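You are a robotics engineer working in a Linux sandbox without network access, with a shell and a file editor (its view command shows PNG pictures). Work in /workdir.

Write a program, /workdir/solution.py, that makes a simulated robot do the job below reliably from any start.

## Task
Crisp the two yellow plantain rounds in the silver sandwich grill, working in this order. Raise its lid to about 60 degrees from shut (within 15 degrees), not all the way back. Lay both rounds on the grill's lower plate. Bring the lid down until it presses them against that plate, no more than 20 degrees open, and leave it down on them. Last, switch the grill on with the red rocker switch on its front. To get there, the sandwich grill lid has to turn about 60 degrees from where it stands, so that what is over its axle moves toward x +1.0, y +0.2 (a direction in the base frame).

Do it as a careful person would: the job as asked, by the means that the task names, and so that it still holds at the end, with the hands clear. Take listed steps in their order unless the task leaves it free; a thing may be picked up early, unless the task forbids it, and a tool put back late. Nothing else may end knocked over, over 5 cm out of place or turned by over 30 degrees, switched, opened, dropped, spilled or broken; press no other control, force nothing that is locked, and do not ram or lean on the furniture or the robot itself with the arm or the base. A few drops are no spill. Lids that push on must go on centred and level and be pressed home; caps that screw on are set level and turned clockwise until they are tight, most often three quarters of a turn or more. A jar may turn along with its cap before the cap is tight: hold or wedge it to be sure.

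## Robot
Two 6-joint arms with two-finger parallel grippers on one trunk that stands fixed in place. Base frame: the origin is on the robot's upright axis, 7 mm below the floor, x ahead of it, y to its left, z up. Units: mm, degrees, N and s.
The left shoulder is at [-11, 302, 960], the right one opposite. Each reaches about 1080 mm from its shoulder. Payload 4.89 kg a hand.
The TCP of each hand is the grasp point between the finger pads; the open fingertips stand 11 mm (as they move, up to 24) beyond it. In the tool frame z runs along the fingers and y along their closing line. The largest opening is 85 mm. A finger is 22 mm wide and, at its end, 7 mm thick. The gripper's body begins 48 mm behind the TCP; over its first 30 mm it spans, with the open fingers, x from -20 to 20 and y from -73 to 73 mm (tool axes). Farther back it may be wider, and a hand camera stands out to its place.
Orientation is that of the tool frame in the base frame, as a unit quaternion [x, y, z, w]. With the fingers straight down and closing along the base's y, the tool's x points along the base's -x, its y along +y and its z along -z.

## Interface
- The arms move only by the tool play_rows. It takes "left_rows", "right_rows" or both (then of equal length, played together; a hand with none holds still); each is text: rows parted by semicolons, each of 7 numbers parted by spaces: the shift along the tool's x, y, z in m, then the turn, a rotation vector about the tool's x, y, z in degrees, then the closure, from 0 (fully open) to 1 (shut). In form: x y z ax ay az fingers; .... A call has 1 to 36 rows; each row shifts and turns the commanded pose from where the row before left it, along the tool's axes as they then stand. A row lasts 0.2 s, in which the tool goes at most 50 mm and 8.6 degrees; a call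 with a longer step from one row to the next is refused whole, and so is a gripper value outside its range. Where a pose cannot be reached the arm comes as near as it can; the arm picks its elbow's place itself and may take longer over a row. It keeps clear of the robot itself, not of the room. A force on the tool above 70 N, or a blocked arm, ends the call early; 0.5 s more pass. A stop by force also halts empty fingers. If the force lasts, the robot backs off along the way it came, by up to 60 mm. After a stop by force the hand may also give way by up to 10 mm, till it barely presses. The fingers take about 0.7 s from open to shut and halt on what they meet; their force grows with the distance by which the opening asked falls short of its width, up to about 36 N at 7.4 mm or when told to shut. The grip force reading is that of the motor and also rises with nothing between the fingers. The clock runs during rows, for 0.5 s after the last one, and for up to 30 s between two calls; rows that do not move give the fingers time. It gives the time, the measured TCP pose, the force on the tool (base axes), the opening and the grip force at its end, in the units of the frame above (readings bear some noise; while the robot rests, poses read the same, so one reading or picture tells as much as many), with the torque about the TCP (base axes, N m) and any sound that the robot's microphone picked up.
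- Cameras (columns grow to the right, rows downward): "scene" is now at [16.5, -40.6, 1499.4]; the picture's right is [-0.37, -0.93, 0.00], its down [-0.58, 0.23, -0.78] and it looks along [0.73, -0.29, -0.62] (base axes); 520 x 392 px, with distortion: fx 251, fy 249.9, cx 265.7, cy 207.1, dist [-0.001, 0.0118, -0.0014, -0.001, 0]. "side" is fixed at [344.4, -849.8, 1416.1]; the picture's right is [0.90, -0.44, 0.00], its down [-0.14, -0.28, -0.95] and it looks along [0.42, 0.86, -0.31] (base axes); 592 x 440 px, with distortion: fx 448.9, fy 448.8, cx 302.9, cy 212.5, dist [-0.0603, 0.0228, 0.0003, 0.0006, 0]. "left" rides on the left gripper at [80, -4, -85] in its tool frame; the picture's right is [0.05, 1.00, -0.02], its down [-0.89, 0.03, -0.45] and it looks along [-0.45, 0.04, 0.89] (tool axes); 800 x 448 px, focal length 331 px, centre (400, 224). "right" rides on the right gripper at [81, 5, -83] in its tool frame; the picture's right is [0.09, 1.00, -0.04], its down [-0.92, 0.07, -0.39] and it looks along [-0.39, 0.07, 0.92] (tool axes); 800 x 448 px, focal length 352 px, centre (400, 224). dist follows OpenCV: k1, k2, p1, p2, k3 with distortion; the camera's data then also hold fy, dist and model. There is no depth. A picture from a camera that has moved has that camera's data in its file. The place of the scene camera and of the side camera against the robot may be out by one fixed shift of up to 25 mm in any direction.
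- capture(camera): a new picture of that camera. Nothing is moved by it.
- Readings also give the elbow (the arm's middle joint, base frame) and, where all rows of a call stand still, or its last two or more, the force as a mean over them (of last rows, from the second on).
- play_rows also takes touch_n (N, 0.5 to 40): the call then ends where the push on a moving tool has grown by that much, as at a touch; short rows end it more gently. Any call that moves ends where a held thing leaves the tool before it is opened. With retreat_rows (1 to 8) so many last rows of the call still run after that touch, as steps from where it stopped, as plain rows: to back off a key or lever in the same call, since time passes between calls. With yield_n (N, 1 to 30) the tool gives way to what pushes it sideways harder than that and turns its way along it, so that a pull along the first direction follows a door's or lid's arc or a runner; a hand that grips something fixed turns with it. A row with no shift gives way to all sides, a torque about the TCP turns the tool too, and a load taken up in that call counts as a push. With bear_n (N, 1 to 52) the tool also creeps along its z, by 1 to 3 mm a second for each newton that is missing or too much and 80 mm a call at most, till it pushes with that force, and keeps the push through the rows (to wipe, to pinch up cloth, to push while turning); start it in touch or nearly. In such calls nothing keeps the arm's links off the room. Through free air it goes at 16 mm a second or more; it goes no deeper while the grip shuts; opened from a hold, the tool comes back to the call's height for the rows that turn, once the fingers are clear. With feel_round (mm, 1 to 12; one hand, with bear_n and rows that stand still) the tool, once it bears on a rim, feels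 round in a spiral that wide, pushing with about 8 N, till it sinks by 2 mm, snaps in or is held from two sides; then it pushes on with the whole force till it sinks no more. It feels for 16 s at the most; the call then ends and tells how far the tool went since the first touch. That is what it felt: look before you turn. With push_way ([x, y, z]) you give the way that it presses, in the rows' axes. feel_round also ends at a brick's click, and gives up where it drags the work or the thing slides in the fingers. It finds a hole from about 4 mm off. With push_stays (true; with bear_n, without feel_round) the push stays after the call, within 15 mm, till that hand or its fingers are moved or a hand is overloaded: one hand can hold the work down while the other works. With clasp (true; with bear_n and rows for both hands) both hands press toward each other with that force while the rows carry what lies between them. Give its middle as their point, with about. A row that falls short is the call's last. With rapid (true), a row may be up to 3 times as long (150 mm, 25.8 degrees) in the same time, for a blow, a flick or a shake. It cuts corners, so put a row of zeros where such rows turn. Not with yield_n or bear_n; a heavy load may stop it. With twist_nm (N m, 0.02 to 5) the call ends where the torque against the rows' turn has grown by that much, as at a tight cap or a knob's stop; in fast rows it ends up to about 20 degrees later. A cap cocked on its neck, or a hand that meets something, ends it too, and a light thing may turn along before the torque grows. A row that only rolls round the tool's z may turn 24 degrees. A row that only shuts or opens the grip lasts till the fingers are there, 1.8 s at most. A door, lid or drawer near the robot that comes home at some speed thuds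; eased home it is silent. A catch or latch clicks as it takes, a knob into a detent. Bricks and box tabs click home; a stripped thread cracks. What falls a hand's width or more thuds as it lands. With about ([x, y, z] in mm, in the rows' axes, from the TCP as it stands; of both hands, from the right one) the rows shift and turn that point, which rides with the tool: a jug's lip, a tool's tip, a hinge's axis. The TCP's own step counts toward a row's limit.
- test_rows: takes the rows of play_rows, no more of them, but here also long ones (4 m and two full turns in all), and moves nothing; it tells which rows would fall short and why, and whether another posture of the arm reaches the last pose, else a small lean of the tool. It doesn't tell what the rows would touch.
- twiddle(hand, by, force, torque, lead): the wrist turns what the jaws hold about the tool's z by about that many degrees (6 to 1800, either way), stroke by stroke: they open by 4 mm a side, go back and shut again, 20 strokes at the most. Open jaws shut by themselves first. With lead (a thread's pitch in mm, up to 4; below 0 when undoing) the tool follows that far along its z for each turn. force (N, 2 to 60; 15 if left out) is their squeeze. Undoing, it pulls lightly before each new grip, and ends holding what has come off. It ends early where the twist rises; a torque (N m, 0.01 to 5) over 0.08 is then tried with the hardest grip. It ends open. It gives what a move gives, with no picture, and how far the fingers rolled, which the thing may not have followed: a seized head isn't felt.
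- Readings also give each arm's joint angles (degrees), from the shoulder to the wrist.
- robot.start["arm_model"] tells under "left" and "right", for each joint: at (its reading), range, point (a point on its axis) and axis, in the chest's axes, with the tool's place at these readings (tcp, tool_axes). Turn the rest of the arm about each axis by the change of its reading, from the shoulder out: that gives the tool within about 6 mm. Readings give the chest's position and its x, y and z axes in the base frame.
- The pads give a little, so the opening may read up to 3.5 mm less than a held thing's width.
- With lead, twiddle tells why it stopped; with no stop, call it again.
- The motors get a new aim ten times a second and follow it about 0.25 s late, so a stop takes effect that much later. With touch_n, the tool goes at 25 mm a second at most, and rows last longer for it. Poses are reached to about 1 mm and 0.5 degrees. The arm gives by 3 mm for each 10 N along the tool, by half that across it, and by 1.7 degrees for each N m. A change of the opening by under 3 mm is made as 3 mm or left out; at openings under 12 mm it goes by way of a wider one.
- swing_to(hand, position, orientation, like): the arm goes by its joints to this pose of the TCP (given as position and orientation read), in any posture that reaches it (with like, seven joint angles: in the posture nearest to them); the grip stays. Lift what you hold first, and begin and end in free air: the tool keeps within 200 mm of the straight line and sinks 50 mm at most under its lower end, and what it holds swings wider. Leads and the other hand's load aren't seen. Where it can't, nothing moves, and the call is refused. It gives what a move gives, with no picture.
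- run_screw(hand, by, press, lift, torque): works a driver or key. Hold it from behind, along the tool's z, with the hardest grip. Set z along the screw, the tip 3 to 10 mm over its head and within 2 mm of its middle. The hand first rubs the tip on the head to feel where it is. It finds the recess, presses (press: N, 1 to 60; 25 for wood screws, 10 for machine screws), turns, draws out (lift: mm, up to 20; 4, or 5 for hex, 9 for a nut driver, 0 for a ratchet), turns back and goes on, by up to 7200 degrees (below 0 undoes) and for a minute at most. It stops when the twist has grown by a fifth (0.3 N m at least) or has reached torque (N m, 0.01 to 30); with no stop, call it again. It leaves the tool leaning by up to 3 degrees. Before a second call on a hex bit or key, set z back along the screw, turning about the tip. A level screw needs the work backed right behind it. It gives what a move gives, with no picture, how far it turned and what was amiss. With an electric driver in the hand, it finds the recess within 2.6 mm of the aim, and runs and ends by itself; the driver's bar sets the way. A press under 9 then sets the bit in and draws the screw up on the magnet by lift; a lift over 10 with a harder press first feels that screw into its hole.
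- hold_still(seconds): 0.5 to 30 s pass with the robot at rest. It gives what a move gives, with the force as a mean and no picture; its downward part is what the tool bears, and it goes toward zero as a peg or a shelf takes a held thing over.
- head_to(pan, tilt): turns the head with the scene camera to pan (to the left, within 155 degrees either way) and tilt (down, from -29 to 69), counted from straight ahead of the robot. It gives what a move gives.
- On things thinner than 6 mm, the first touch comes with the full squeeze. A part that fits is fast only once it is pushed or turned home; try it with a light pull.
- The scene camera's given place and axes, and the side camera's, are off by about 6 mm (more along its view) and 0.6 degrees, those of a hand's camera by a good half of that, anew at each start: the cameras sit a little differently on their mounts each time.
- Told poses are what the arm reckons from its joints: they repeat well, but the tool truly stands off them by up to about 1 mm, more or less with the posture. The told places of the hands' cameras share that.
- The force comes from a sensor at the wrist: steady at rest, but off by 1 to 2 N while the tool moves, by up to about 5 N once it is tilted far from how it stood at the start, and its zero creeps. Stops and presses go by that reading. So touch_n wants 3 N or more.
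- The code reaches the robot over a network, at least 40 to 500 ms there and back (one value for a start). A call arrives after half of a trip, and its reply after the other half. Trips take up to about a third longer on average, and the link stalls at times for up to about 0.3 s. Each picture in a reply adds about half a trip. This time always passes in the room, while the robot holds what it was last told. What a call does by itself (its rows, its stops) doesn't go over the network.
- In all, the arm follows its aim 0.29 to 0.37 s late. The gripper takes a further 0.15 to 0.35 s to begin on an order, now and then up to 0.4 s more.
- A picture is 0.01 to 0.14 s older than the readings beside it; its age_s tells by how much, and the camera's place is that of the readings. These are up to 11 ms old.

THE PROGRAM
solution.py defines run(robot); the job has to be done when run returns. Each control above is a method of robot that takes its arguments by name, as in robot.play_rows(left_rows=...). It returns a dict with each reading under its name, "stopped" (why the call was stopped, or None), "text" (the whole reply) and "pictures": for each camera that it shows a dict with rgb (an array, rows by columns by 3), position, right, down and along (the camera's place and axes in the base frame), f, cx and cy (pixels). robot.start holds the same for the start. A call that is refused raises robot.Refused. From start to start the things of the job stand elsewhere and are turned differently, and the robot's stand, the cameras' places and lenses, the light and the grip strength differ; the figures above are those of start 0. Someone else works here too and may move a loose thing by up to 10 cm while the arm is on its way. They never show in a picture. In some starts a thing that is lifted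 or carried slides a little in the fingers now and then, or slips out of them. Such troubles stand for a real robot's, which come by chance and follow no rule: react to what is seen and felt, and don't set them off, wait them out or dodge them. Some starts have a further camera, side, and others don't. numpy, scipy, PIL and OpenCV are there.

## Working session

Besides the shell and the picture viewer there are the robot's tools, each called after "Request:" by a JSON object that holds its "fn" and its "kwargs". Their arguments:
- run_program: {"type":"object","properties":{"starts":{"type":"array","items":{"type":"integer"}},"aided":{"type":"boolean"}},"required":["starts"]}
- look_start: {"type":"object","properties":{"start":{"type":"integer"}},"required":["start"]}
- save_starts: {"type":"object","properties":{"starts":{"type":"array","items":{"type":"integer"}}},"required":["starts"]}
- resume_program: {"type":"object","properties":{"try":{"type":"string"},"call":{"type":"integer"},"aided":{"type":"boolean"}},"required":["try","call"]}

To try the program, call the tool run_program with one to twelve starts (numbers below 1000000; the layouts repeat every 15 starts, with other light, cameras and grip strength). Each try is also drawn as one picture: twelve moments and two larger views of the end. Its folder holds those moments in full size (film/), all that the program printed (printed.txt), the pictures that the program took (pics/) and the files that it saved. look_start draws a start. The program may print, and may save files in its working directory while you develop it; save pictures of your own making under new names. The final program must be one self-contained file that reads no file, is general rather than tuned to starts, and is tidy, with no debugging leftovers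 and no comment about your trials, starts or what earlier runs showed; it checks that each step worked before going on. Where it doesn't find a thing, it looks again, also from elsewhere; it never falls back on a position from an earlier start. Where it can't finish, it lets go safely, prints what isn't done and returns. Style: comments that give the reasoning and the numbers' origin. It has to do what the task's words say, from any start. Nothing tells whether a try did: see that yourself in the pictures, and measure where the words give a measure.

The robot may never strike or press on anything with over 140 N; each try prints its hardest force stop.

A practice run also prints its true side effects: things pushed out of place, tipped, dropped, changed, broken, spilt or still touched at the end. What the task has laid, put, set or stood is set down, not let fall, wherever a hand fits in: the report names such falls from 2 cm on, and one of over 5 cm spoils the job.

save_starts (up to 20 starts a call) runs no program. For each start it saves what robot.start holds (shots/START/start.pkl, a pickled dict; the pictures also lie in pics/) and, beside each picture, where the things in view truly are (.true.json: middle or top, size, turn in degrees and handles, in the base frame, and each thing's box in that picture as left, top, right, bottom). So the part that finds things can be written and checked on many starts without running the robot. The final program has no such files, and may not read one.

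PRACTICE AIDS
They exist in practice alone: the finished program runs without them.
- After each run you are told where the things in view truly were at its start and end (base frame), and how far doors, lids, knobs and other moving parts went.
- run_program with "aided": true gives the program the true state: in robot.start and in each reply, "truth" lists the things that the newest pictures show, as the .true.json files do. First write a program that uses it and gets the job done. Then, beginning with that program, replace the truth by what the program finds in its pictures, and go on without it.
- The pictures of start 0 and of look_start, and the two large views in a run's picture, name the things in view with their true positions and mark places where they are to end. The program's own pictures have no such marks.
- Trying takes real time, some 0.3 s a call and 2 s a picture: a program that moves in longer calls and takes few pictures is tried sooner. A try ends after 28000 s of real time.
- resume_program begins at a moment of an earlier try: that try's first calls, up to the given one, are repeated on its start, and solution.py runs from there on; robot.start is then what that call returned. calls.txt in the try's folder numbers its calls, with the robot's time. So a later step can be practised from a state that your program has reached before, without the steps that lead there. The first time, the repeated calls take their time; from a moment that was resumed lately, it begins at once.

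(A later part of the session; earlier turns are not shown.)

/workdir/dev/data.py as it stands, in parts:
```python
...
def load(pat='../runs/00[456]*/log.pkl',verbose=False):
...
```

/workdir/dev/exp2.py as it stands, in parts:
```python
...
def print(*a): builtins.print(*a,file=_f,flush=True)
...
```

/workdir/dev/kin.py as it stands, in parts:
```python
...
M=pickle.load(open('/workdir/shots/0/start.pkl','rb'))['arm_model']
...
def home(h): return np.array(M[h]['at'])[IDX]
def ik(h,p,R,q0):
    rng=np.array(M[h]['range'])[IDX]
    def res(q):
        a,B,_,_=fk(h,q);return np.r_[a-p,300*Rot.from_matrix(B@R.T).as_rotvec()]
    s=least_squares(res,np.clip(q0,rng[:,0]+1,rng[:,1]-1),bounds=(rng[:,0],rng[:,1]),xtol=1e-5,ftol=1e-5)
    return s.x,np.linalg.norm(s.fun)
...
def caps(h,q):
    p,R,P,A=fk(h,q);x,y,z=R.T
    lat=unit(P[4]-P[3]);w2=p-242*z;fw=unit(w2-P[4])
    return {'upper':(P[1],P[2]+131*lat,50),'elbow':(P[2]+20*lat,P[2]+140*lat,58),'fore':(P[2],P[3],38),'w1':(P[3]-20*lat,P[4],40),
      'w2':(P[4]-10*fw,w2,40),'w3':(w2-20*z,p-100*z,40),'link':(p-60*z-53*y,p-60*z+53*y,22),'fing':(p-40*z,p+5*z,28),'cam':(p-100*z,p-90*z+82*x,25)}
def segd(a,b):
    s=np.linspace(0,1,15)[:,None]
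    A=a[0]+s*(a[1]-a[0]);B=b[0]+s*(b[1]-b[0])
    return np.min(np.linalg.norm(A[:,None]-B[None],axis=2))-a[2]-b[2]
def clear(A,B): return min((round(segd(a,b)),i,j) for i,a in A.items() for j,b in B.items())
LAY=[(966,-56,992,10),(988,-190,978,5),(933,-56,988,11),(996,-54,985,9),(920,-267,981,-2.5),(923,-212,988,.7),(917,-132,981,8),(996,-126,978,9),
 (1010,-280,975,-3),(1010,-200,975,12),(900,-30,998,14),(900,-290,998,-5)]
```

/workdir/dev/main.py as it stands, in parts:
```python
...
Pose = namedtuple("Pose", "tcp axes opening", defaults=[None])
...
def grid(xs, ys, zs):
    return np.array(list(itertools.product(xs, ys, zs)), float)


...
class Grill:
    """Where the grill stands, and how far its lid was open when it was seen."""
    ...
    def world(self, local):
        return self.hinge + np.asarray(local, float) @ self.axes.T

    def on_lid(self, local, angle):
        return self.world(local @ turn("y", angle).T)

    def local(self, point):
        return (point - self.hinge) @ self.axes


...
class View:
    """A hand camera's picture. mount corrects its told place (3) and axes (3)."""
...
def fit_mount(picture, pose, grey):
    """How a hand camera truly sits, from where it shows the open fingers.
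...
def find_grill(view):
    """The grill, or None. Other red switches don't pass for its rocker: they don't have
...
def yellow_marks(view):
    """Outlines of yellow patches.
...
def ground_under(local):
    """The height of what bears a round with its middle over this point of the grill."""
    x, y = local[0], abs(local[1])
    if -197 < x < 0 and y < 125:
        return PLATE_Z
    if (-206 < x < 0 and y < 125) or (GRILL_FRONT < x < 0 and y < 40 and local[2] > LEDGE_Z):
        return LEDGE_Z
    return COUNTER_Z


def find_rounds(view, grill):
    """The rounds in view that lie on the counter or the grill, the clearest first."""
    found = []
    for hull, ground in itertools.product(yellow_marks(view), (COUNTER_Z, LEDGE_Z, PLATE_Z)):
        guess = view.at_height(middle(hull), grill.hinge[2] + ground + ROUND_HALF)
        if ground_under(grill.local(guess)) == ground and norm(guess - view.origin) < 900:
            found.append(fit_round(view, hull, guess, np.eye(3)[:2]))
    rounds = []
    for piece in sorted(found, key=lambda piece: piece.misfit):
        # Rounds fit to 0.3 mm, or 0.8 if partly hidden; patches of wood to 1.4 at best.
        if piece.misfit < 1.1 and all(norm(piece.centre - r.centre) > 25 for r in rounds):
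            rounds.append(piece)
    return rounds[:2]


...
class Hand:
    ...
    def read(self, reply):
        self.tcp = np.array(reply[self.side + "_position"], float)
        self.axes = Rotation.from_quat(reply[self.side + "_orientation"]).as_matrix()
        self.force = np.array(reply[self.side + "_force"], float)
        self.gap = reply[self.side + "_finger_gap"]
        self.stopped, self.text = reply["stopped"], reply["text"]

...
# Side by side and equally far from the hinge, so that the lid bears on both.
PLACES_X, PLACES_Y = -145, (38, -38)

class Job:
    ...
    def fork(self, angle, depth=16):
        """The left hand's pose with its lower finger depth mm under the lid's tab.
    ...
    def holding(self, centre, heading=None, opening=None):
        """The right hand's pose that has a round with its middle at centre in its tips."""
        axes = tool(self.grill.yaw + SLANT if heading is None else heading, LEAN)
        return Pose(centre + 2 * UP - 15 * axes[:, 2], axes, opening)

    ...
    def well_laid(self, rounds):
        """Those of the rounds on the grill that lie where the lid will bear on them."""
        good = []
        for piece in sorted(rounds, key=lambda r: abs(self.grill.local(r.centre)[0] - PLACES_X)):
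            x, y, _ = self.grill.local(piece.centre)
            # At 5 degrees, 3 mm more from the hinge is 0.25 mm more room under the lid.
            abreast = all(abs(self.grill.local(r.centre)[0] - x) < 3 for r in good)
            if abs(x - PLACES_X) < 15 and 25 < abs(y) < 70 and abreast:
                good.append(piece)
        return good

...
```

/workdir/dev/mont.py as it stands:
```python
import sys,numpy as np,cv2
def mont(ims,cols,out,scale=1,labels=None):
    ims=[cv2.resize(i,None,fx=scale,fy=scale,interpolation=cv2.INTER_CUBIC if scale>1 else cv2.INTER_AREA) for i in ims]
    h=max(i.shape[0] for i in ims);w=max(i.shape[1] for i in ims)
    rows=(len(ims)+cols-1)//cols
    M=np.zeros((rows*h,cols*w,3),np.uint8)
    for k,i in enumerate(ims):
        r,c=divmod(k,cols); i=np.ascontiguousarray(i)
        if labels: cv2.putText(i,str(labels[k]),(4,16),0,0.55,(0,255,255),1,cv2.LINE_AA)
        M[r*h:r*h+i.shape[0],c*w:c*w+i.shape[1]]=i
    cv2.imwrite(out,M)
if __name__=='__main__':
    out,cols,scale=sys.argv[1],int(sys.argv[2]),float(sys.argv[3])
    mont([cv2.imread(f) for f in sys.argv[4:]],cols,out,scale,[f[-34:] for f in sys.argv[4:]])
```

```bash
cd /workdir/dev; python3 - <<'E'
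import pickle
L=pickle.load(open('../runs/007_start8/calls.pkl','rb'))
seen={}
for m,k,r in L:
    for t in r.get('truth',[]) or []:
        if 'plate' in t['name'] or 'round' in t['name']: seen[t['name']]=t
for t in seen.values(): print(t)
print(L[-1][2]['text'])
E
cat > k2.py <<'E'
from kin import *
import main as M
class J(M.Job):
    def __init__(s,g): s.grill=g
for lay in LAY[:8]:
    g=M.Grill(np.array(lay[:3],float),lay[3]);j=J(g)
    q=home('left')
    for p in [M.LEFT_REST]+[j.fork(a) for a in(0,20,40,60)]: q,e=ik('left',np.array(p.tcp,float),p.axes,q)
    Lc=caps('left',q);o=[]
    for x,y in((-145,38),(-130,32),(-120,30),(-110,30)):
        qr=home('right');r=[]
        for z in(-2,43):
            p=j.holding(g.world((x,y,z)));qr,e=ik('right',p.tcp,p.axes,qr);Rc=caps('right',qr)
            pts=g.on_lid(M.grid(np.arange(-206,0,15),np.arange(-125,126,25),[0]),60)
            lid=min(segd((a,a,0),c) for a in pts[::2] for c in [Rc[k] for k in('w3','link','fing','w2')])
            r.append((clear(Lc,Rc)[0],round(lid),round(e)))
        o.append(r)
    print(lay,o)
E
python3 k2.py
```

```text
{'name': 'fried plantain round', 'centre': [813.0, -80.0, 988.0], 'size': [36.0, 37.0, 26.0], 'yaw': -176.0, 'tilt': 0, 'foot_top_z': [975.0, 1001.0]}
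{'name': 'sandwich grill plate', 'top': [858.0, -111.0, 975.0], 'size': [220.0, 160.0], 'yaw': -80.0}
{'name': 'left hot plate knob', 'centre': [844.0, -771.0, 1248.0], 'handles': [[837.0, -772.0, 1248.0]], 'moves': 'turns', 'axis': [0.99, 0.1, 0.0], 'pivot': [854.0, -770.0, 1248.0], 'now': 0.0, 'shut_open': [0.0, 180.0]}
{'name': 'right hot plate knob', 'centre': [855.0, -886.0, 1248.0], 'handles': [[849.0, -886.0, 1248.0]], 'moves': 'turns', 'axis': [0.99, 0.1, 0.0], 'pivot': [866.0, -885.0, 1248.0], 'now': 0.0, 'shut_open': [0.0, 180.0]}
clock: 122.0
left_position: [399.5, 198.2, 1252.2]
left_orientation: [0.168, 0.97, -0.03, 0.17]
left_force: [-1.3, 0.7, -1.1]
left_wrist_torque: [-0.16, -0.24, 0.0]
left_finger_gap: 85.3
left_grip_force: 0.2
left_joint angles: [12.2, -24.5, 0.0, 99.8, 95.0, 87.4, -7.1]
left_elbow: [-113.8, 450.1, 1347.1]
right_position: [400.5, -300.3, 1280.6]
right_orientation: [-0.042, 0.991, 0.006, 0.13]
right_force: [0.5, 0.6, -1.0]
right_wrist_torque: [-0.05, 0.04, 0.0]
right_finger_gap: 85.3
right_grip_force: 0.0
right_joint angles: [-4.2, -26.6, 0.0, 94.3, 82.5, 87.6, -8.8]
right_elbow: [-129.0, -398.9, 1339.9]
right joints allow a turn about the tool's z of: [180.0, -160.0]
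chest position: [-0.1, -0.1, 959.9]
chest axes: [[1.0, -0.0001, 0.0001], [0.0001, 1.0, 0.0], [-0.0001, 0.0, 1.0]]
head pan, tilt: [-16.9, 42.3]
(966, -56, 992, 10) [[(24, 72, 0), (5, 49, 0)], [(25, 59, 0), (8, 38, 0)], [(25, 50, 0), (10, 29, 0)], [(24, 42, 0), (9, 20, 0)]]
(988, -190, 978, 5) [[(24, 72, 0), (5, 49, 0)], [(25, 59, 0), (8, 38, 0)], [(25, 50, 0), (10, 29, 0)], [(24, 42, 0), (9, 20, 0)]]
(933, -56, 988, 11) [[(24, 72, 0), (5, 49, 0)], [(25, 59, 0), (8, 38, 0)], [(25, 50, 0), (10, 29, 0)], [(24, 42, 0), (9, 20, 0)]]
(996, -54, 985, 9) [[(24, 72, 0), (5, 49, 0)], [(25, 59, 0), (8, 38, 0)], [(25, 50, 0), (10, 29, 0)], [(24, 42, 0), (9, 20, 0)]]
(920, -267, 981, -2.5) [[(24, 72, 0), (5, 49, 0)], [(25, 59, 0), (8, 38, 0)], [(25, 50, 0), (10, 29, 0)], [(24, 42, 0), (9, 20, 0)]]
(923, -212, 988, 0.7) [[(24, 72, 0), (5, 49, 0)], [(25, 59, 0), (8, 38, 0)], [(25, 50, 0), (10, 29, 0)], [(24, 42, 0), (9, 20, 0)]]
(917, -132, 981, 8) [[(24, 72, 0), (5, 49, 0)], [(25, 59, 0), (8, 38, 0)], [(25, 50, 0), (10, 29, 0)], [(24, 42, 0), (9, 20, 0)]]
(996, -126, 978, 9) [[(24, 72, 0), (5, 49, 0)], [(25, 59, 0), (8, 38, 0)], [(25, 50, 0), (10, 29, 0)], [(24, 42, 0), (9, 20, 0)]]
```

```bash
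cd /workdir/dev; python3 - <<'E'
s=open('main.py').read()
s=s.replace("PLACES_X, PLACES_Y = -145, (38, -38)","PLACES_X, PLACES_Y = -125, (30, -35)")
s=s.replace("25 < abs(y) < 70 and abreast","24 < abs(y) < 60 and abreast")
s=s.replace("if -197 < x < 0 and y < 125","if -192 < x < 0 and y < 125")
s=s.replace('''        if piece.misfit < 1.1 and all(norm(piece.centre - r.centre) > 25 for r in rounds):
''','''        if (piece.misfit < 1.1 and 0.8 < piece.size < 1.2
                and all(norm(piece.centre - other.centre) > 25 for other in rounds)):
''')
open('main.py','w').write(s)
E
cat main.py tail_dev.py > ../solution.py
cat > brief.py <<'E'
import sys,re,glob
for d in sys.argv[1:]:
    L=open(d+'/full.txt').read().split('\n');o=[];sw=[]
    for l in L:
        m=re.match(r'(\d+) (\S+) (\w+) t (\S+) (\[.*?\]) f (\[.*?\]) ask (\S+) (\S+) (\S+) ?(.*)',l)
        if m:
            n,who,h,t,p,f,ask,gap,gf,ex=m.groups()
            if who.startswith('fingers<pick'): o.append(f'grip {ask}/{gap}/{gf}N')
            if who.startswith('nudge<press'): sw.append(eval(f)[0])
            if ex and not(who.startswith('set_down') and 'as much as' in ex and 'heard' not in ex) and ex!='!! heard: click': o.append(f'[{n} {who} {ex[3:110]} {"THUD" if "thud" in ex else ""}]')
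        elif 'None' in l and 'find_rounds' not in l or 'False' in l: o.append(l.strip()[:30])
    print(d.split('/')[-1],'; '.join(o),'| switch',len(sw),round(max(sw)-min(sw),1) if sw else None)
E
```

```text
(no output)
```

Request:
{"fn": "run_program", "kwargs": {"starts": [0,1,5,9,11,12,13], "aided": true}}

```text
start 0: the program ran to its end; ended at 123 s after 66 calls; force stops 0; side effects: none; picture: runs/008_start0/film.png
truly, at the start (base frame, mm): sandwich grill lid middle [853.0, -76.0, 1009.0], turned to -0.0 degrees (shut 0.0, open 100.0); fried plantain round middle [703.0, -337.0, 930.0], turned -4.0 degrees; fried plantain round middle [648.0, 21.0, 930.0], turned -90.0 degrees; sandwich grill switch middle [771.0, -177.0, 948.0], turned to -7.0 degrees (shut -7.0, open 7.0)
truly, at the end (base frame, mm): sandwich grill lid middle [855.0, -76.0, 1020.0], turned to 5.5 degrees (shut 0.0, open 100.0); fried plantain round middle [837.0, -48.0, 990.0], turned 33.0 degrees; fried plantain round middle [850.0, -111.0, 990.0], turned -81.0 degrees; sandwich grill switch middle [771.0, -177.0, 947.0], turned to 7.0 degrees (shut -7.0, open 7.0); front right burner grate middle [511.0, 275.0, 931.0], turned -86.0 degrees; front right burner cap middle [511.0, 274.0, 929.0], turned -86.0 degrees; front right burner knob middle [356.0, 213.0, 843.0], turned to 0.0 degrees (shut 0.0, open 190.0); back right burner knob middle [347.0, 300.0, 843.0], turned to 0.0 degrees (shut 0.0, open 190.0)
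truly, parts that move: sandwich grill lid turns from 0 (shut) to 100 (open) degrees: -0 at the start, -0 to 60.1 on the way, 5.5 at the end; sandwich grill switch turns from -7 (shut) to 7 (open) degrees: -7 at the start, -7 to 7 on the way, 7 at the end; front right burner knob turns from 0 (shut) to 190 (open) degrees: 0 at the start, 0 to 0 on the way, 0 at the end; back right burner knob turns from 0 (shut) to 190 (open) degrees: 0 at the start, 0 to 0 on the way, 0 at the end; coffee maker switch turns from -7 (shut) to 7 (open) degrees: -7 at the start, -7 to -7 on the way, -7 at the end; coffee maker lid turns from 0 (shut) to 100 (open) degrees: -0 at the start, -0 to -0 on the way, -0 at the end; microwave door turns from 0 (shut) to 100 (open) degrees: 0 at the start, 0 to 0 on the way, 0 at the end
Done: the lid lies on both rounds at 5 degrees, the lamp is lit.

start 1: the program ran to its end; ended at 117 s after 66 calls; force stops 0; side effects: none; picture: runs/008_start1/film.png
truly, at the start (base frame, mm): sandwich grill lid middle [873.0, -200.0, 995.0], turned to -0.0 degrees (shut 0.0, open 100.0); fried plantain round middle [524.0, -381.0, 916.0], turned -39.0 degrees; fried plantain round middle [637.0, -306.0, 916.0], turned 127.0 degrees; sandwich grill switch middle [782.0, -293.0, 933.0], turned to -7.0 degrees (shut -7.0, open 7.0)
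truly, at the end (base frame, mm): sandwich grill lid middle [875.0, -199.0, 1005.0], turned to 5.5 degrees (shut 0.0, open 100.0); fried plantain round middle [860.0, -168.0, 976.0], turned -6.0 degrees; sandwich grill plate top [880.0, -199.0, 963.0], turned -85.0 degrees; fried plantain round middle [867.0, -236.0, 976.0], turned 156.0 degrees; sandwich grill switch middle [782.0, -293.0, 933.0], turned to 7.0 degrees (shut -7.0, open 7.0); front right burner grate middle [552.0, 181.0, 917.0], turned -90.0 degrees; front right burner cap middle [552.0, 181.0, 915.0], turned -90.0 degrees; back right burner knob middle [401.0, 218.0, 829.0], turned to 0.0 degrees (shut 0.0, open 190.0); front right burner knob middle [402.0, 131.0, 829.0], turned to 0.0 degrees (shut 0.0, open 190.0)
truly, parts that move: sandwich grill lid turns from 0 (shut) to 100 (open) degrees: -0 at the start, -0 to 59.8 on the way, 5.5 at the end; sandwich grill switch turns from -7 (shut) to 7 (open) degrees: -7 at the start, -7 to 7 on the way, 7 at the end; back right burner knob turns from 0 (shut) to 190 (open) degrees: 0 at the start, 0 to 0 on the way, 0 at the end; front right burner knob turns from 0 (shut) to 190 (open) degrees: 0 at the start, 0 to 0 on the way, 0 at the end; coffee maker switch turns from -7 (shut) to 7 (open) degrees: -7 at the start, -7 to -7 on the way, -7 at the end; coffee maker lid turns from 0 (shut) to 100 (open) degrees: -0 at the start, -0 to -0 on the way, -0 at the end
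Done: the lid lies on both rounds at 5 degrees, the lamp is lit.

start 5: the program ran to its end; ended at 120 s after 68 calls; force stops 0; side effects: none; picture: runs/008_start5/film.png
truly, at the start (base frame, mm): sandwich grill lid middle [820.0, -78.0, 1005.0], turned to -0.0 degrees (shut 0.0, open 100.0); fried plantain round middle [677.0, -245.0, 926.0], turned -63.0 degrees; fried plantain round middle [552.0, 24.0, 926.0], turned 24.0 degrees; sandwich grill switch middle [740.0, -181.0, 943.0], turned to -7.0 degrees (shut -7.0, open 7.0)
truly, at the end (base frame, mm): sandwich grill lid middle [822.0, -78.0, 1016.0], turned to 5.6 degrees (shut 0.0, open 100.0); fried plantain round middle [818.0, -114.0, 986.0], turned -33.0 degrees; sandwich grill plate top [827.0, -77.0, 973.0], turned -79.0 degrees; fried plantain round middle [804.0, -51.0, 986.0], turned 28.0 degrees; sandwich grill switch middle [740.0, -181.0, 943.0], turned to 7.0 degrees (shut -7.0, open 7.0); front right burner grate middle [468.0, 261.0, 927.0], turned -83.0 degrees; front right burner cap middle [468.0, 261.0, 925.0], turned -83.0 degrees; front right burner knob middle [317.0, 201.0, 839.0], turned to 0.0 degrees (shut 0.0, open 190.0); back right burner knob middle [306.0, 287.0, 839.0], turned to 0.0 degrees (shut 0.0, open 190.0)
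truly, parts that move: sandwich grill lid turns from 0 (shut) to 100 (open) degrees: -0 at the start, -0 to 59.9 on the way, 5.6 at the end; sandwich grill switch turns from -7 (shut) to 7 (open) degrees: -7 at the start, -7 to 7 on the way, 7 at the end; front right burner knob turns from 0 (shut) to 190 (open) degrees: 0 at the start, 0 to 0 on the way, 0 at the end; back right burner knob turns from 0 (shut) to 190 (open) degrees: 0 at the start, 0 to 0 on the way, 0 at the end; coffee maker switch turns from -7 (shut) to 7 (open) degrees: -7 at the start, -7 to -7 on the way, -7 at the end; coffee maker lid turns from 0 (shut) to 100 (open) degrees: -0 at the start, -0 to -0 on the way, -0 at the end
Done: the lid lies on both rounds at 5 degrees, the lamp is lit.

start 9: the program ran to its end; ended at 149 s after 110 calls; force stops 0; side effects: none; picture: runs/008_start9/film.png
truly, at the start (base frame, mm): sandwich grill lid middle [835.0, -139.0, 999.0], turned to -0.0 degrees (shut 0.0, open 100.0); fried plantain round middle [507.0, -275.0, 920.0], turned 115.0 degrees; fried plantain round middle [576.0, -265.0, 920.0], turned -81.0 degrees; sandwich grill switch middle [741.0, -229.0, 938.0], turned to -7.0 degrees (shut -7.0, open 7.0)
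truly, at the end (base frame, mm): sandwich grill lid middle [835.0, -139.0, 999.0], turned to -0.0 degrees (shut 0.0, open 100.0); fried plantain round middle [507.0, -275.0, 920.0], turned 115.0 degrees; sandwich grill plate top [842.0, -139.0, 967.0], turned -87.0 degrees; fried plantain round middle [576.0, -265.0, 920.0], turned -81.0 degrees; sandwich grill switch middle [741.0, -229.0, 938.0], turned to -7.0 degrees (shut -7.0, open 7.0); front right burner grate middle [530.0, 252.0, 921.0], turned -93.0 degrees; front right burner cap middle [530.0, 252.0, 919.0], turned -93.0 degrees; front right burner knob middle [376.0, 208.0, 833.0], turned to 0.0 degrees (shut 0.0, open 190.0); back right burner knob middle [378.0, 295.0, 833.0], turned to 0.0 degrees (shut 0.0, open 190.0)
truly, parts that move: sandwich grill lid turns from 0 (shut) to 100 (open) degrees: -0 at the start, -0 to 60.1 on the way, -0 at the end; sandwich grill switch turns from -7 (shut) to 7 (open) degrees: -7 at the start, -7 to -7 on the way, -7 at the end; front right burner knob turns from 0 (shut) to 190 (open) degrees: 0 at the start, 0 to 0 on the way, 0 at the end; back right burner knob turns from 0 (shut) to 190 (open) degrees: 0 at the start, 0 to 0 on the way, 0 at the end; coffee maker switch turns from -7 (shut) to 7 (open) degrees: -7 at the start, -7 to -7 on the way, -7 at the end; coffee maker lid turns from 0 (shut) to 100 (open) degrees: -0 at the start, -0 to -0 on the way, -0 at the end
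Stopped: the rounds did not both get to their places on the plate. Not done: lay the rounds on the plate, bring the lid down on them, switch on.

start 11: the program ran to its end; ended at 158 s after 77 calls; force stops 0; side effects: none; picture: runs/008_start11/film.png
truly, at the start (base frame, mm): sandwich grill lid middle [805.0, -262.0, 998.0], turned to -0.0 degrees (shut 0.0, open 100.0); fried plantain round middle [468.0, -524.0, 919.0], turned 177.0 degrees; fried plantain round middle [592.0, -519.0, 919.0], turned 65.0 degrees; sandwich grill switch middle [702.0, -342.0, 936.0], turned to -7.0 degrees (shut -7.0, open 7.0)
truly, at the end (base frame, mm): sandwich grill lid middle [807.0, -262.0, 1009.0], turned to 5.6 degrees (shut 0.0, open 100.0); fried plantain round middle [796.0, -232.0, 979.0], turned -137.0 degrees; sandwich grill plate top [812.0, -262.0, 966.0], turned -93.0 degrees; fried plantain round middle [793.0, -296.0, 979.0], turned 117.0 degrees; sandwich grill switch middle [703.0, -342.0, 936.0], turned to 7.0 degrees (shut -7.0, open 7.0); front right burner grate middle [541.0, 152.0, 920.0], turned -97.0 degrees; front right burner cap middle [541.0, 152.0, 918.0], turned -97.0 degrees; back right burner knob middle [391.0, 214.0, 832.0], turned to 0.0 degrees (shut 0.0, open 190.0); front right burner knob middle [381.0, 128.0, 832.0], turned to 0.0 degrees (shut 0.0, open 190.0); oven dial middle [407.0, 353.0, 828.0], turned to 0.0 degrees (shut 0.0, open 280.0)
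truly, parts that move: sandwich grill lid turns from 0 (shut) to 100 (open) degrees: -0 at the start, -0 to 59.6 on the way, 5.6 at the end; sandwich grill switch turns from -7 (shut) to 7 (open) degrees: -7 at the start, -7 to 7 on the way, 7 at the end; back right burner knob turns from 0 (shut) to 190 (open) degrees: 0 at the start, 0 to 0 on the way, 0 at the end; front right burner knob turns from 0 (shut) to 190 (open) degrees: 0 at the start, 0 to 0 on the way, 0 at the end; oven dial turns from 0 (shut) to 280 (open) degrees: 0 at the start, 0 to 0 on the way, 0 at the end; coffee maker switch turns from -7 (shut) to 7 (open) degrees: -7 at the start, -7 to -7 on the way, -7 at the end; coffee maker lid turns from 0 (shut) to 100 (open) degrees: -0 at the start, -0 to -0 on the way, -0 at the end; microwave door turns from 0 (shut) to 100 (open) degrees: 0 at the start, 0 to 0 on the way, 0 at the end
Done: the lid lies on both rounds at 5 degrees, the lamp is lit.

start 12: the program ran to its end; ended at 134 s after 66 calls; force stops 0; side effects: none; picture: runs/008_start12/film.png
truly, at the start (base frame, mm): sandwich grill lid middle [808.0, -213.0, 1004.0], turned to -0.0 degrees (shut 0.0, open 100.0); fried plantain round middle [561.0, -356.0, 926.0], turned -32.0 degrees; fried plantain round middle [583.0, -193.0, 926.0], turned -72.0 degrees; sandwich grill switch middle [710.0, -299.0, 943.0], turned to -7.0 degrees (shut -7.0, open 7.0); hood light switch middle [685.0, 85.0, 1620.0], turned to -7.0 degrees (shut -7.0, open 7.0)
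truly, at the end (base frame, mm): sandwich grill lid middle [810.0, -213.0, 1016.0], turned to 5.7 degrees (shut 0.0, open 100.0); fried plantain round middle [799.0, -185.0, 986.0], turned -4.0 degrees; sandwich grill plate top [815.0, -213.0, 973.0], turned -89.0 degrees; fried plantain round middle [801.0, -248.0, 986.0], turned -61.0 degrees; sandwich grill switch middle [710.0, -299.0, 943.0], turned to 7.0 degrees (shut -7.0, open 7.0); front right burner grate middle [524.0, 184.0, 926.0], turned -94.0 degrees; front right burner cap middle [524.0, 184.0, 925.0], turned -94.0 degrees; back right burner knob middle [369.0, 240.0, 839.0], turned to 0.0 degrees (shut 0.0, open 190.0); front right burner knob middle [364.0, 153.0, 839.0], turned to 0.0 degrees (shut 0.0, open 190.0)
truly, parts that move: sandwich grill lid turns from 0 (shut) to 100 (open) degrees: -0 at the start, -0 to 60.2 on the way, 5.7 at the end; sandwich grill switch turns from -7 (shut) to 7 (open) degrees: -7 at the start, -7 to 7 on the way, 7 at the end; hood light switch turns from -7 (shut) to 7 (open) degrees: -7 at the start, -7 to -7 on the way, -7 at the end; back right burner knob turns from 0 (shut) to 190 (open) degrees: 0 at the start, 0 to 0 on the way, 0 at the end; front right burner knob turns from 0 (shut) to 190 (open) degrees: 0 at the start, 0 to 0 on the way, 0 at the end; coffee maker switch turns from -7 (shut) to 7 (open) degrees: -7 at the start, -7 to -7 on the way, -7 at the end; coffee maker lid turns from 0 (shut) to 100 (open) degrees: -0 at the start, -0 to -0 on the way, -0 at the end
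Done: the lid lies on both rounds at 6 degrees, the lamp is lit.

start 13: the program ran to its end; ended at 113 s after 66 calls; force stops 0; side effects: none; picture: runs/008_start13/film.png
truly, at the start (base frame, mm): sandwich grill lid middle [803.0, -148.0, 998.0], turned to -0.0 degrees (shut 0.0, open 100.0); fried plantain round middle [613.0, -312.0, 919.0], turned -92.0 degrees; fried plantain round middle [523.0, -297.0, 919.0], turned 116.0 degrees; sandwich grill switch middle [718.0, -247.0, 936.0], turned to -7.0 degrees (shut -7.0, open 7.0); front right burner grate middle [466.0, 201.0, 920.0], turned -84.0 degrees; front right burner cap middle [466.0, 201.0, 918.0], turned -84.0 degrees
truly, at the end (base frame, mm): sandwich grill lid middle [805.0, -148.0, 1009.0], turned to 5.5 degrees (shut 0.0, open 100.0); fried plantain round middle [797.0, -184.0, 979.0], turned -57.0 degrees; fried plantain round middle [789.0, -119.0, 979.0], turned 145.0 degrees; sandwich grill switch middle [718.0, -247.0, 936.0], turned to 7.0 degrees (shut -7.0, open 7.0); front right burner grate middle [466.0, 201.0, 920.0], turned -84.0 degrees; front right burner cap middle [466.0, 201.0, 918.0], turned -84.0 degrees; front right burner knob middle [313.0, 154.0, 832.0], turned to 0.0 degrees (shut 0.0, open 190.0); back right burner knob middle [307.0, 241.0, 832.0], turned to 0.0 degrees (shut 0.0, open 190.0); hood fan switch middle [635.0, 200.0, 1613.0], turned to -7.0 degrees (shut -7.0, open 7.0); hood light switch middle [640.0, 131.0, 1613.0], turned to -7.0 degrees (shut -7.0, open 7.0); back right burner grate middle [701.0, 229.0, 920.0], turned -88.0 degrees; back right burner cap middle [701.0, 228.0, 918.0], turned -88.0 degrees
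truly, parts that move: sandwich grill lid turns from 0 (shut) to 100 (open) degrees: -0 at the start, -0 to 60 on the way, 5.5 at the end; sandwich grill switch turns from -7 (shut) to 7 (open) degrees: -7 at the start, -7 to 7 on the way, 7 at the end; front right burner knob turns from 0 (shut) to 190 (open) degrees: 0 at the start, 0 to 0 on the way, 0 at the end; back right burner knob turns from 0 (shut) to 190 (open) degrees: 0 at the start, 0 to 0 on the way, 0 at the end; coffee maker switch turns from -7 (shut) to 7 (open) degrees: -7 at the start, -7 to -7 on the way, -7 at the end; coffee maker lid turns from 0 (shut) to 100 (open) degrees: -0 at the start, -0 to -0 on the way, -0 at the end; hood fan switch turns from -7 (shut) to 7 (open) degrees: -7 at the start, -7 to -7 on the way, -7 at the end; hood light switch turns from -7 (shut) to 7 (open) degrees: -7 at the start, -7 to -7 on the way, -7 at the end
Done: the lid lies on both rounds at 5 degrees, the lamp is lit.
```

```bash
cd /workdir; python3 dev/brief.py runs/007_* runs/008_* | cut -c1-420; sed -n 18,36p runs/008_start9/full.txt | cut -c1-200; python3 dev/mont.py pics/m.png 2 0.8 runs/008_start9/pics/014_right.png runs/008_start9/pics/016_right.png runs/008_start9/pics/018_right.png
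```

```text
007_start10 grip 33.1/34.4/3.8N; grip 33.1/34.4/3.8N | switch 6 4.9
007_start7 grip 33.0/34.4/3.9N; grip 32.8/34.4/3.5N | switch 7 7.5
007_start8 grip 33.0/34.8/3.9N; grip 33.0/34.1/3.4N | switch 6 4.8
008_start0 grip 33.0/34.4/3.1N; grip 32.7/33.6/0.2N; [37 fingers<pick stopped in row 1 (right hand): the held thing left the tool; the commanded pose is now the measured one ] | switch 5 3.7
008_start1 grip 33.1/34.0/3.1N; grip 33.0/33.6/6.0N | switch 5 6.1
008_start11 grip 33.1/34.6/3.6N; grip 32.9/34.6/3.3N | switch 7 7.4
008_start12 grip 32.9/34.4/3.8N; grip 32.9/34.0/3.7N | switch 5 5.5
008_start13 grip 33.0/34.4/1.9N; [20 fingers<pick stopped in row 1 (right hand): the held thing left the tool; the commanded pose is now the measured one ]; grip 32.9/34.0/2.9N | switch 5 3.3
008_start5 grip 32.9/34.8/4.3N; grip 33.0/34.0/2.6N | switch 7 5.0
008_start9 [109 nudge<leave_lid heard: thud THUD] | switch 0 None
11 swing_fork<raise_lid left t 24.4 [827.5, -119.2, 1208.0] f [-1.6, 0.3, 0.2] ask 28.0 28.5 0.8 
12 lid_is_at<raise_lid capture left
      = lid_angle 60.0 (0.0s)
13 search_counter<lay_rounds right t 25.6 [400.1, -300.2, 1280.7] f [-0.4, 1.0, -0.6] ask 85.0 85.1 0.0 
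14 search_counter<lay_rounds capture right
      = find_rounds [R[ 574.9 -264.9  920.8] 1.002 0.228, R[ 507.1 -275.2  920.8] 1.01 0.35] (0.0s)
15 pick<lay_rounds right t 27.9 [499.4, -276.7, 1045.6] f [0.4, 0.7, 0.2] ask 65.0 65.1 0.2 
16 pick<lay_rounds capture right
      = find_rounds [R[ 575.3 -264.8  920.8] 0.998 0.188, R[ 507.2 -275.   920.8] 1.007 0.268] (0.1s)
17 pick<lay_rounds right t 29.3 [500.5, -277.0, 980.6] f [0.1, 0.8, 0.1] ask 65.0 65.1 0.1 
18 pick<lay_rounds capture right
      = find_rounds [] (0.1s)
19 back_out<lay_rounds right t 30.9 [500.3, -277.0, 1025.3] f [1.0, 0.6, -0.4] ask 65.0 65.1 0.0 
20 look_at_plate<lay_rounds right t 33.1 [719.2, -210.5, 1066.9] f [-0.8, 0.5, -0.3] ask 85.0 85.1 0.1 
21 look_at_plate<lay_rounds capture right
      = find_rounds [] (0.0s)
22 search_counter<lay_rounds right t 36.0 [398.5, -298.5, 1278.6] f [0.2, 0.9, -0.5] ask 85.0 85.1 0.1 
23 search_counter<lay_rounds capture right
      = find_rounds [R[ 506.8 -275.2  920.8] 1.01 0.188, R[ 574.3 -264.9  920.8] 1.011 0.271] (0.0s)[ WARN:0@0.020] global loadsave.cpp:275 findDecoder imread_('runs/008_start9/pics/014_right.png'): can't open/read file: check file path/integrity
[ WARN:0@0.020] global loadsave.cpp:275 findDecoder imread_('runs/008_start9/pics/016_right.png'): can't open/read file: check file path/integrity
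[ WARN:0@0.020] global loadsave.cpp:275 findDecoder imread_('runs/008_start9/pics/018_right.png'): can't open/read file: check file path/integrity
Traceback (most recent call last):
  File "/workdir/dev/mont.py", line 14, in <module>
    mont([cv2.imread(f) for f in sys.argv[4:]],cols,out,scale,[f[-34:] for f in sys.argv[4:]])
    ~~~~^^^^^^^^^^^^^^^^^^^^^^^^^^^^^^^^^^^^^^^^^^^^^^^^^^^^^^^^^^^^^^^^^^^^^^^^^^^^^^^^^^^^^^
  File "/workdir/dev/mont.py", line 3, in mont
    ims=[cv2.resize(i,None,fx=scale,fy=scale,interpolation=cv2.INTER_CUBIC if scale>1 else cv2.INTER_AREA) for i in ims]
         ~~~~~~~~~~^^^^^^^^^^^^^^^^^^^^^^^^^^^^^^^^^^^^^^^^^^^^^^^^^^^^^^^^^^^^^^^^^^^^^^^^^^^^^^^^^^^^^^^
cv2.error: OpenCV(4.12.0) /io/opencv/modules/imgproc/src/resize.cpp:4208: error: (-215:Assertion failed) !ssize.empty() in function 'resize'
```

View /workdir/pics/m.png

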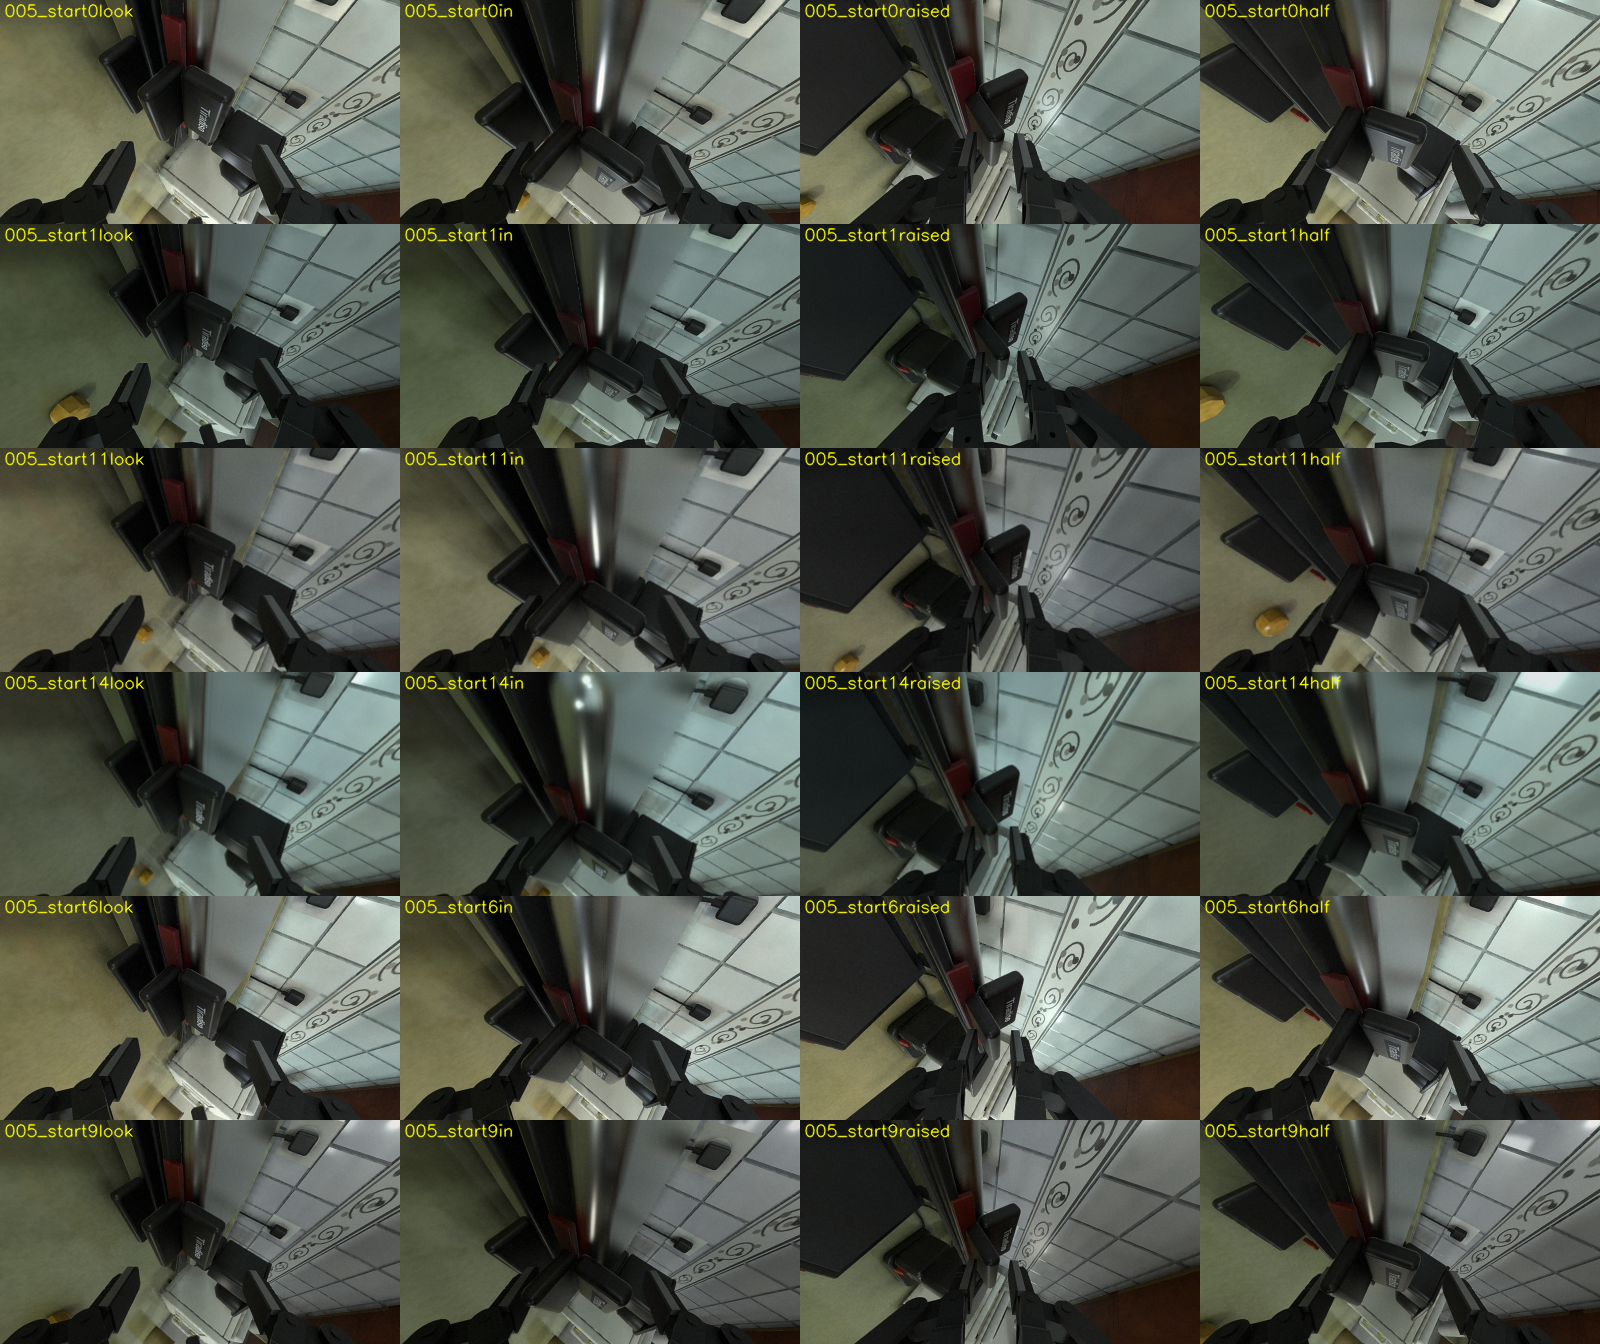

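```bash
cd /workdir/dev; cat > calls.py <<'E'
import pickle,glob,os,numpy as np,cv2,main as M
from scipy.spatial.transform import Rotation
from mont import mont
np.set_printoptions(suppress=True,precision=2,linewidth=200)
def shots(run):
    """views of a run, with the grill as the program saw it"""
    L=pickle.load(open(run+'/calls.pkl','rb'));S=L[0][2];cf=run+'/mount2.pkl'
    if os.path.exists(cf): mt=pickle.load(open(cf,'rb'))
    else:
        mt={}
        for h in('left','right'):
            P=[S['pictures'][h]]+[r['pictures'][h] for m,k,r in L if m=='capture' and k['camera']==h][:2]
            mt[h]=M.fit_mount(P[0],M.Pose(np.array(S[h+'_position']),Rotation.from_quat(S[h+'_orientation']).as_matrix(),S[h+'_finger_gap']),np.mean([p['rgb'].mean(2) for p in P],0))
        pickle.dump(mt,open(cf,'wb'))
    out={};last=S;g=None
    for i,(m,k,r) in enumerate(L):
        if m=='play_rows': last=r
        if m!='capture': continue
        h=k['camera'];v=M.View(r['pictures'][h],mt[h])
        if k['who'].startswith('front_view') and g is None: g=M.find_grill(v)
        out[i]=dict(i=i,who=k['who'],hand=h,view=v,grill=g,tcp=np.array(last[h+'_position']),axes=Rotation.from_quat(last[h+'_orientation']).as_matrix(),gap=last[h+'_finger_gap'],
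                    rounds=[t for t in r.get('truth') or [] if 'round' in t['name']],truth=r.get('truth'))
    return out
def draw(d):
    im=np.ascontiguousarray(d['view'].rgb[:,:,::-1])
    for h in M.yellow_marks(d['view']): cv2.polylines(im,[np.round(h).astype(np.int32)],True,(0,255,0),1)
    return im
if __name__=='__main__':
    import sys
    S=shots(sys.argv[1]);I=[int(a) for a in sys.argv[4:]]
    mont([draw(S[i]) for i in I],int(sys.argv[2]),'/workdir/pics/m.png',float(sys.argv[3]),[f"{i} {S[i]['who']}" for i in I])
E
python3 calls.py ../runs/008_start9 2 1 16 18; sed -n 20,42p ../runs/008_start11/full.txt | cut -c1-150 | grep -v capture
```

```text
      = lid_angle 60.0 (0.0s)
13 search_counter<lay_rounds right t 31.0 [400.2, -300.5, 1280.2] f [-0.7, -0.2, -0.8] ask 85.0 85.1 0.1 
      = find_rounds [R[ 466.8 -524.1  918.4] 1.004 0.199, R[ 591.2 -518.6  918.4] 0.992 0.278] (0.1s)
15 pick<lay_rounds right t 34.4 [459.0, -522.2, 1043.3] f [-1.1, -0.8, -0.6] ask 65.0 65.4 0.0 
      = find_rounds [R[ 467.6 -523.1  918.4] 1.003 0.201, R[ 592.1 -517.3  918.4] 0.986 0.256] (0.1s)
17 pick<lay_rounds right t 36.5 [460.6, -520.7, 978.7] f [-0.9, -1.6, -0.6] ask 65.0 65.4 0.0 
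      = find_rounds [R[ 592.9 -517.4  918.4] 0.986 0.176, R[ 468.2 -522.9  918.4] 1.007 0.201] (0.1s)
19 pick<lay_rounds right t 40.6 [460.4, -520.9, 932.9] f [-0.9, -1.2, -0.6] ask 65.0 65.4 0.0 
20 fingers<pick right t 42.3 [460.4, -520.9, 932.9] f [-1.2, -0.9, -0.1] ask 33.1 34.6 3.6 
21 nudge<pick right t 43.9 [440.7, -516.1, 967.1] f [-0.7, -1.0, -1.8] ask 33.1 34.6 3.7 
      = find_held_round R[ 448.1 -517.4  953.1] 0.971 0.612 (0.1s)
23 carry<lay_rounds right t 49.8 [789.8, -235.7, 1009.7] f [-1.9, -0.4, 0.0] ask 33.1 34.6 3.5 
      = find_held_round R[ 796.1 -231.7  995.8] 0.979 1.423 (0.1s)
25 set_down<lay_rounds right t 54.7 [789.3, -235.5, 992.5] f [-1.0, 0.1, 2.2] ask 33.1 34.6 3.5 
26 fingers<set_down right t 56.4 [789.4, -235.5, 991.7] f [-1.1, -0.1, 0.3] ask 55.0 55.1 0.1 
27 back_out<lay_rounds right t 58.8 [616.8, -314.2, 1036.3] f [-1.0, -0.4, 0.6] ask 55.0 55.1 0.0 
28 look_at_plate<lay_rounds right t 60.3 [680.2, -319.9, 1065.0] f [-1.2, -0.5, -0.1] ask 85.0 85.1 0.2 
```

View /workdir/pics/m.png

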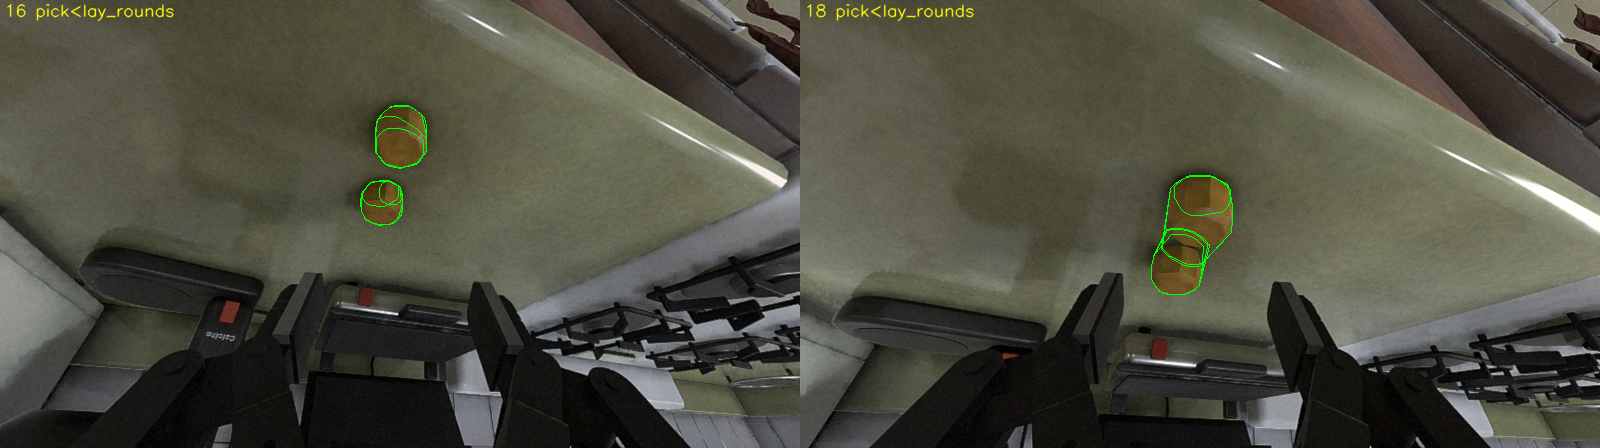

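```bash
cd /workdir; grep -A4 "^37 " runs/008_start0/full.txt | cut -c1-130; grep -A4 "^20 " runs/008_start13/full.txt | cut -c1-130; sed -n 43,72p runs/008_start11/full.txt | cut -c1-150 | grep -v capture | grep -v back_out; cd dev; python3 - <<'E'
from calls import *
S=shots('../runs/008_start11')
for i,d in S.items():
    if d['who'].startswith(('see_held','look_at')): print(i,d['who'],[(d['grill'].local(np.array(t['centre'])).round(1).tolist(),t['tilt']) for t in d['rounds']])
E
```

```text
37 fingers<pick right t 65.0 [641.4, 17.9, 946.8] f [0.0, 0.7, 0.7] ask 32.7 33.6 0.2 !! stopped in row 1 (right hand): the held t
38 nudge<pick right t 66.3 [625.7, 6.0, 981.0] f [0.4, 1.2, -0.3] ask 32.7 34.0 4.0 
39 see_held<pick capture right
      = find_held_round R[631.4  10.9 963.1] 0.906 0.51 (0.1s)
40 carry<lay_rounds right t 70.9 [843.2, -115.9, 1022.9] f [-0.4, 1.3, -0.4] ask 32.7 34.0 3.3 
20 fingers<pick right t 33.4 [515.2, -299.4, 935.9] f [-0.3, -0.6, 1.4] ask 33.0 34.4 1.9 !! stopped in row 1 (right hand): the he
21 nudge<pick right t 34.6 [495.9, -305.4, 970.8] f [-0.7, -1.1, 0.6] ask 33.0 33.2 0.7 
22 see_held<pick capture right
      = find_held_round R[ 503.  -303.   953.9] 0.93 0.554 (0.1s)
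23 carry<lay_rounds right t 38.7 [782.8, -123.6, 1011.9] f [-1.2, -0.6, 0.5] ask 33.0 33.2 0.3 
      = find_rounds [R[ 795.5 -230.8  978.4] 1.002 0.199] (0.0s)
30 search_counter<lay_rounds right t 63.7 [399.2, -300.8, 1279.7] f [-0.9, -0.3, -0.1] ask 85.0 85.1 0.1 
      = find_rounds [R[ 591.3 -518.3  918.4] 0.995 0.261, R[ 794.1 -231.   978.4] 1.029 0.287] (0.0s)
32 pick<lay_rounds right t 67.4 [583.1, -517.3, 1043.5] f [-1.2, -0.8, -0.2] ask 65.0 65.4 0.1 
      = find_rounds [R[ 592.3 -518.2  918.4] 1.001 0.232, R[ 796.5 -229.5  978.4] 0.988 0.661] (0.1s)
34 pick<lay_rounds right t 69.5 [585.3, -516.2, 978.2] f [-0.9, -1.2, -0.8] ask 65.0 65.4 0.1 
      = find_rounds [R[ 615.7 -598.8  918.4] 0.973 0.241] (0.1s)
37 look_at_plate<lay_rounds right t 74.0 [679.9, -320.4, 1065.4] f [-1.2, -0.7, -0.2] ask 85.0 85.1 0.1 
      = find_rounds [R[ 795.6 -230.5  978.4] 1.005 0.194] (0.0s)
39 search_counter<lay_rounds right t 77.5 [400.1, -302.1, 1281.0] f [-0.1, 0.0, -0.5] ask 85.0 85.1 0.1 
      = find_rounds [R[ 615.1 -599.9  918.4] 0.994 0.246, R[ 794.6 -231.1  978.4] 1.023 0.282] (0.0s)
41 pick<lay_rounds right t 81.4 [607.8, -597.3, 1042.6] f [-0.8, -1.1, -0.6] ask 65.0 65.4 0.0 
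      = find_rounds [R[ 615.9 -598.9  918.4] 1.0 0.232] (0.1s)
43 pick<lay_rounds right t 83.5 [608.9, -596.9, 978.6] f [-1.0, -0.6, -0.9] ask 65.0 65.4 0.0 
      = find_rounds [R[ 616.1 -599.   918.4] 0.99 0.238] (0.1s)
45 pick<lay_rounds right t 87.6 [608.4, -597.1, 932.9] f [-0.8, -0.3, -0.3] ask 65.0 65.4 0.1 
46 fingers<pick right t 89.4 [608.4, -597.1, 933.1] f [-0.7, -0.8, 0.1] ask 32.9 34.6 3.3 
47 nudge<pick right t 91.1 [590.0, -590.8, 967.0] f [-0.7, -1.0, -1.6] ask 32.9 34.6 3.0 
      = find_held_round R[ 596.9 -593.5  951.8] 0.914 0.454 (0.1s)
49 carry<lay_rounds right t 96.5 [786.2, -299.5, 1009.9] f [-1.7, -0.3, 0.1] ask 32.9 34.6 3.4 
22 see_held<pick [([-459.8, -271.3, -27.4], 0), ([-315.9, -266.5, -61.4], 0)]
24 see_held<carry [([-123.8, 28.6, 15.6], 0), ([-315.9, -266.5, -61.4], 0)]
29 look_at_plate<lay_rounds [([-123.8, 28.6, -1.4], 0), ([-315.9, -266.5, -61.4], 0)]
38 look_at_plate<lay_rounds [([-123.8, 28.6, -1.4], 0), ([-288.6, -346.4, -61.4], 0)]
48 see_held<pick [([-123.8, 28.6, -1.4], 0), ([-306.9, -341.1, -27.4], 0)]
50 see_held<carry [([-123.8, 28.6, -1.4], 0), ([-124.2, -35.5, 15.6], 0)]
55 look_at_plate<lay_rounds [([-123.8, 28.6, -1.4], 0), ([-124.2, -35.5, -1.4], 0)]
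```

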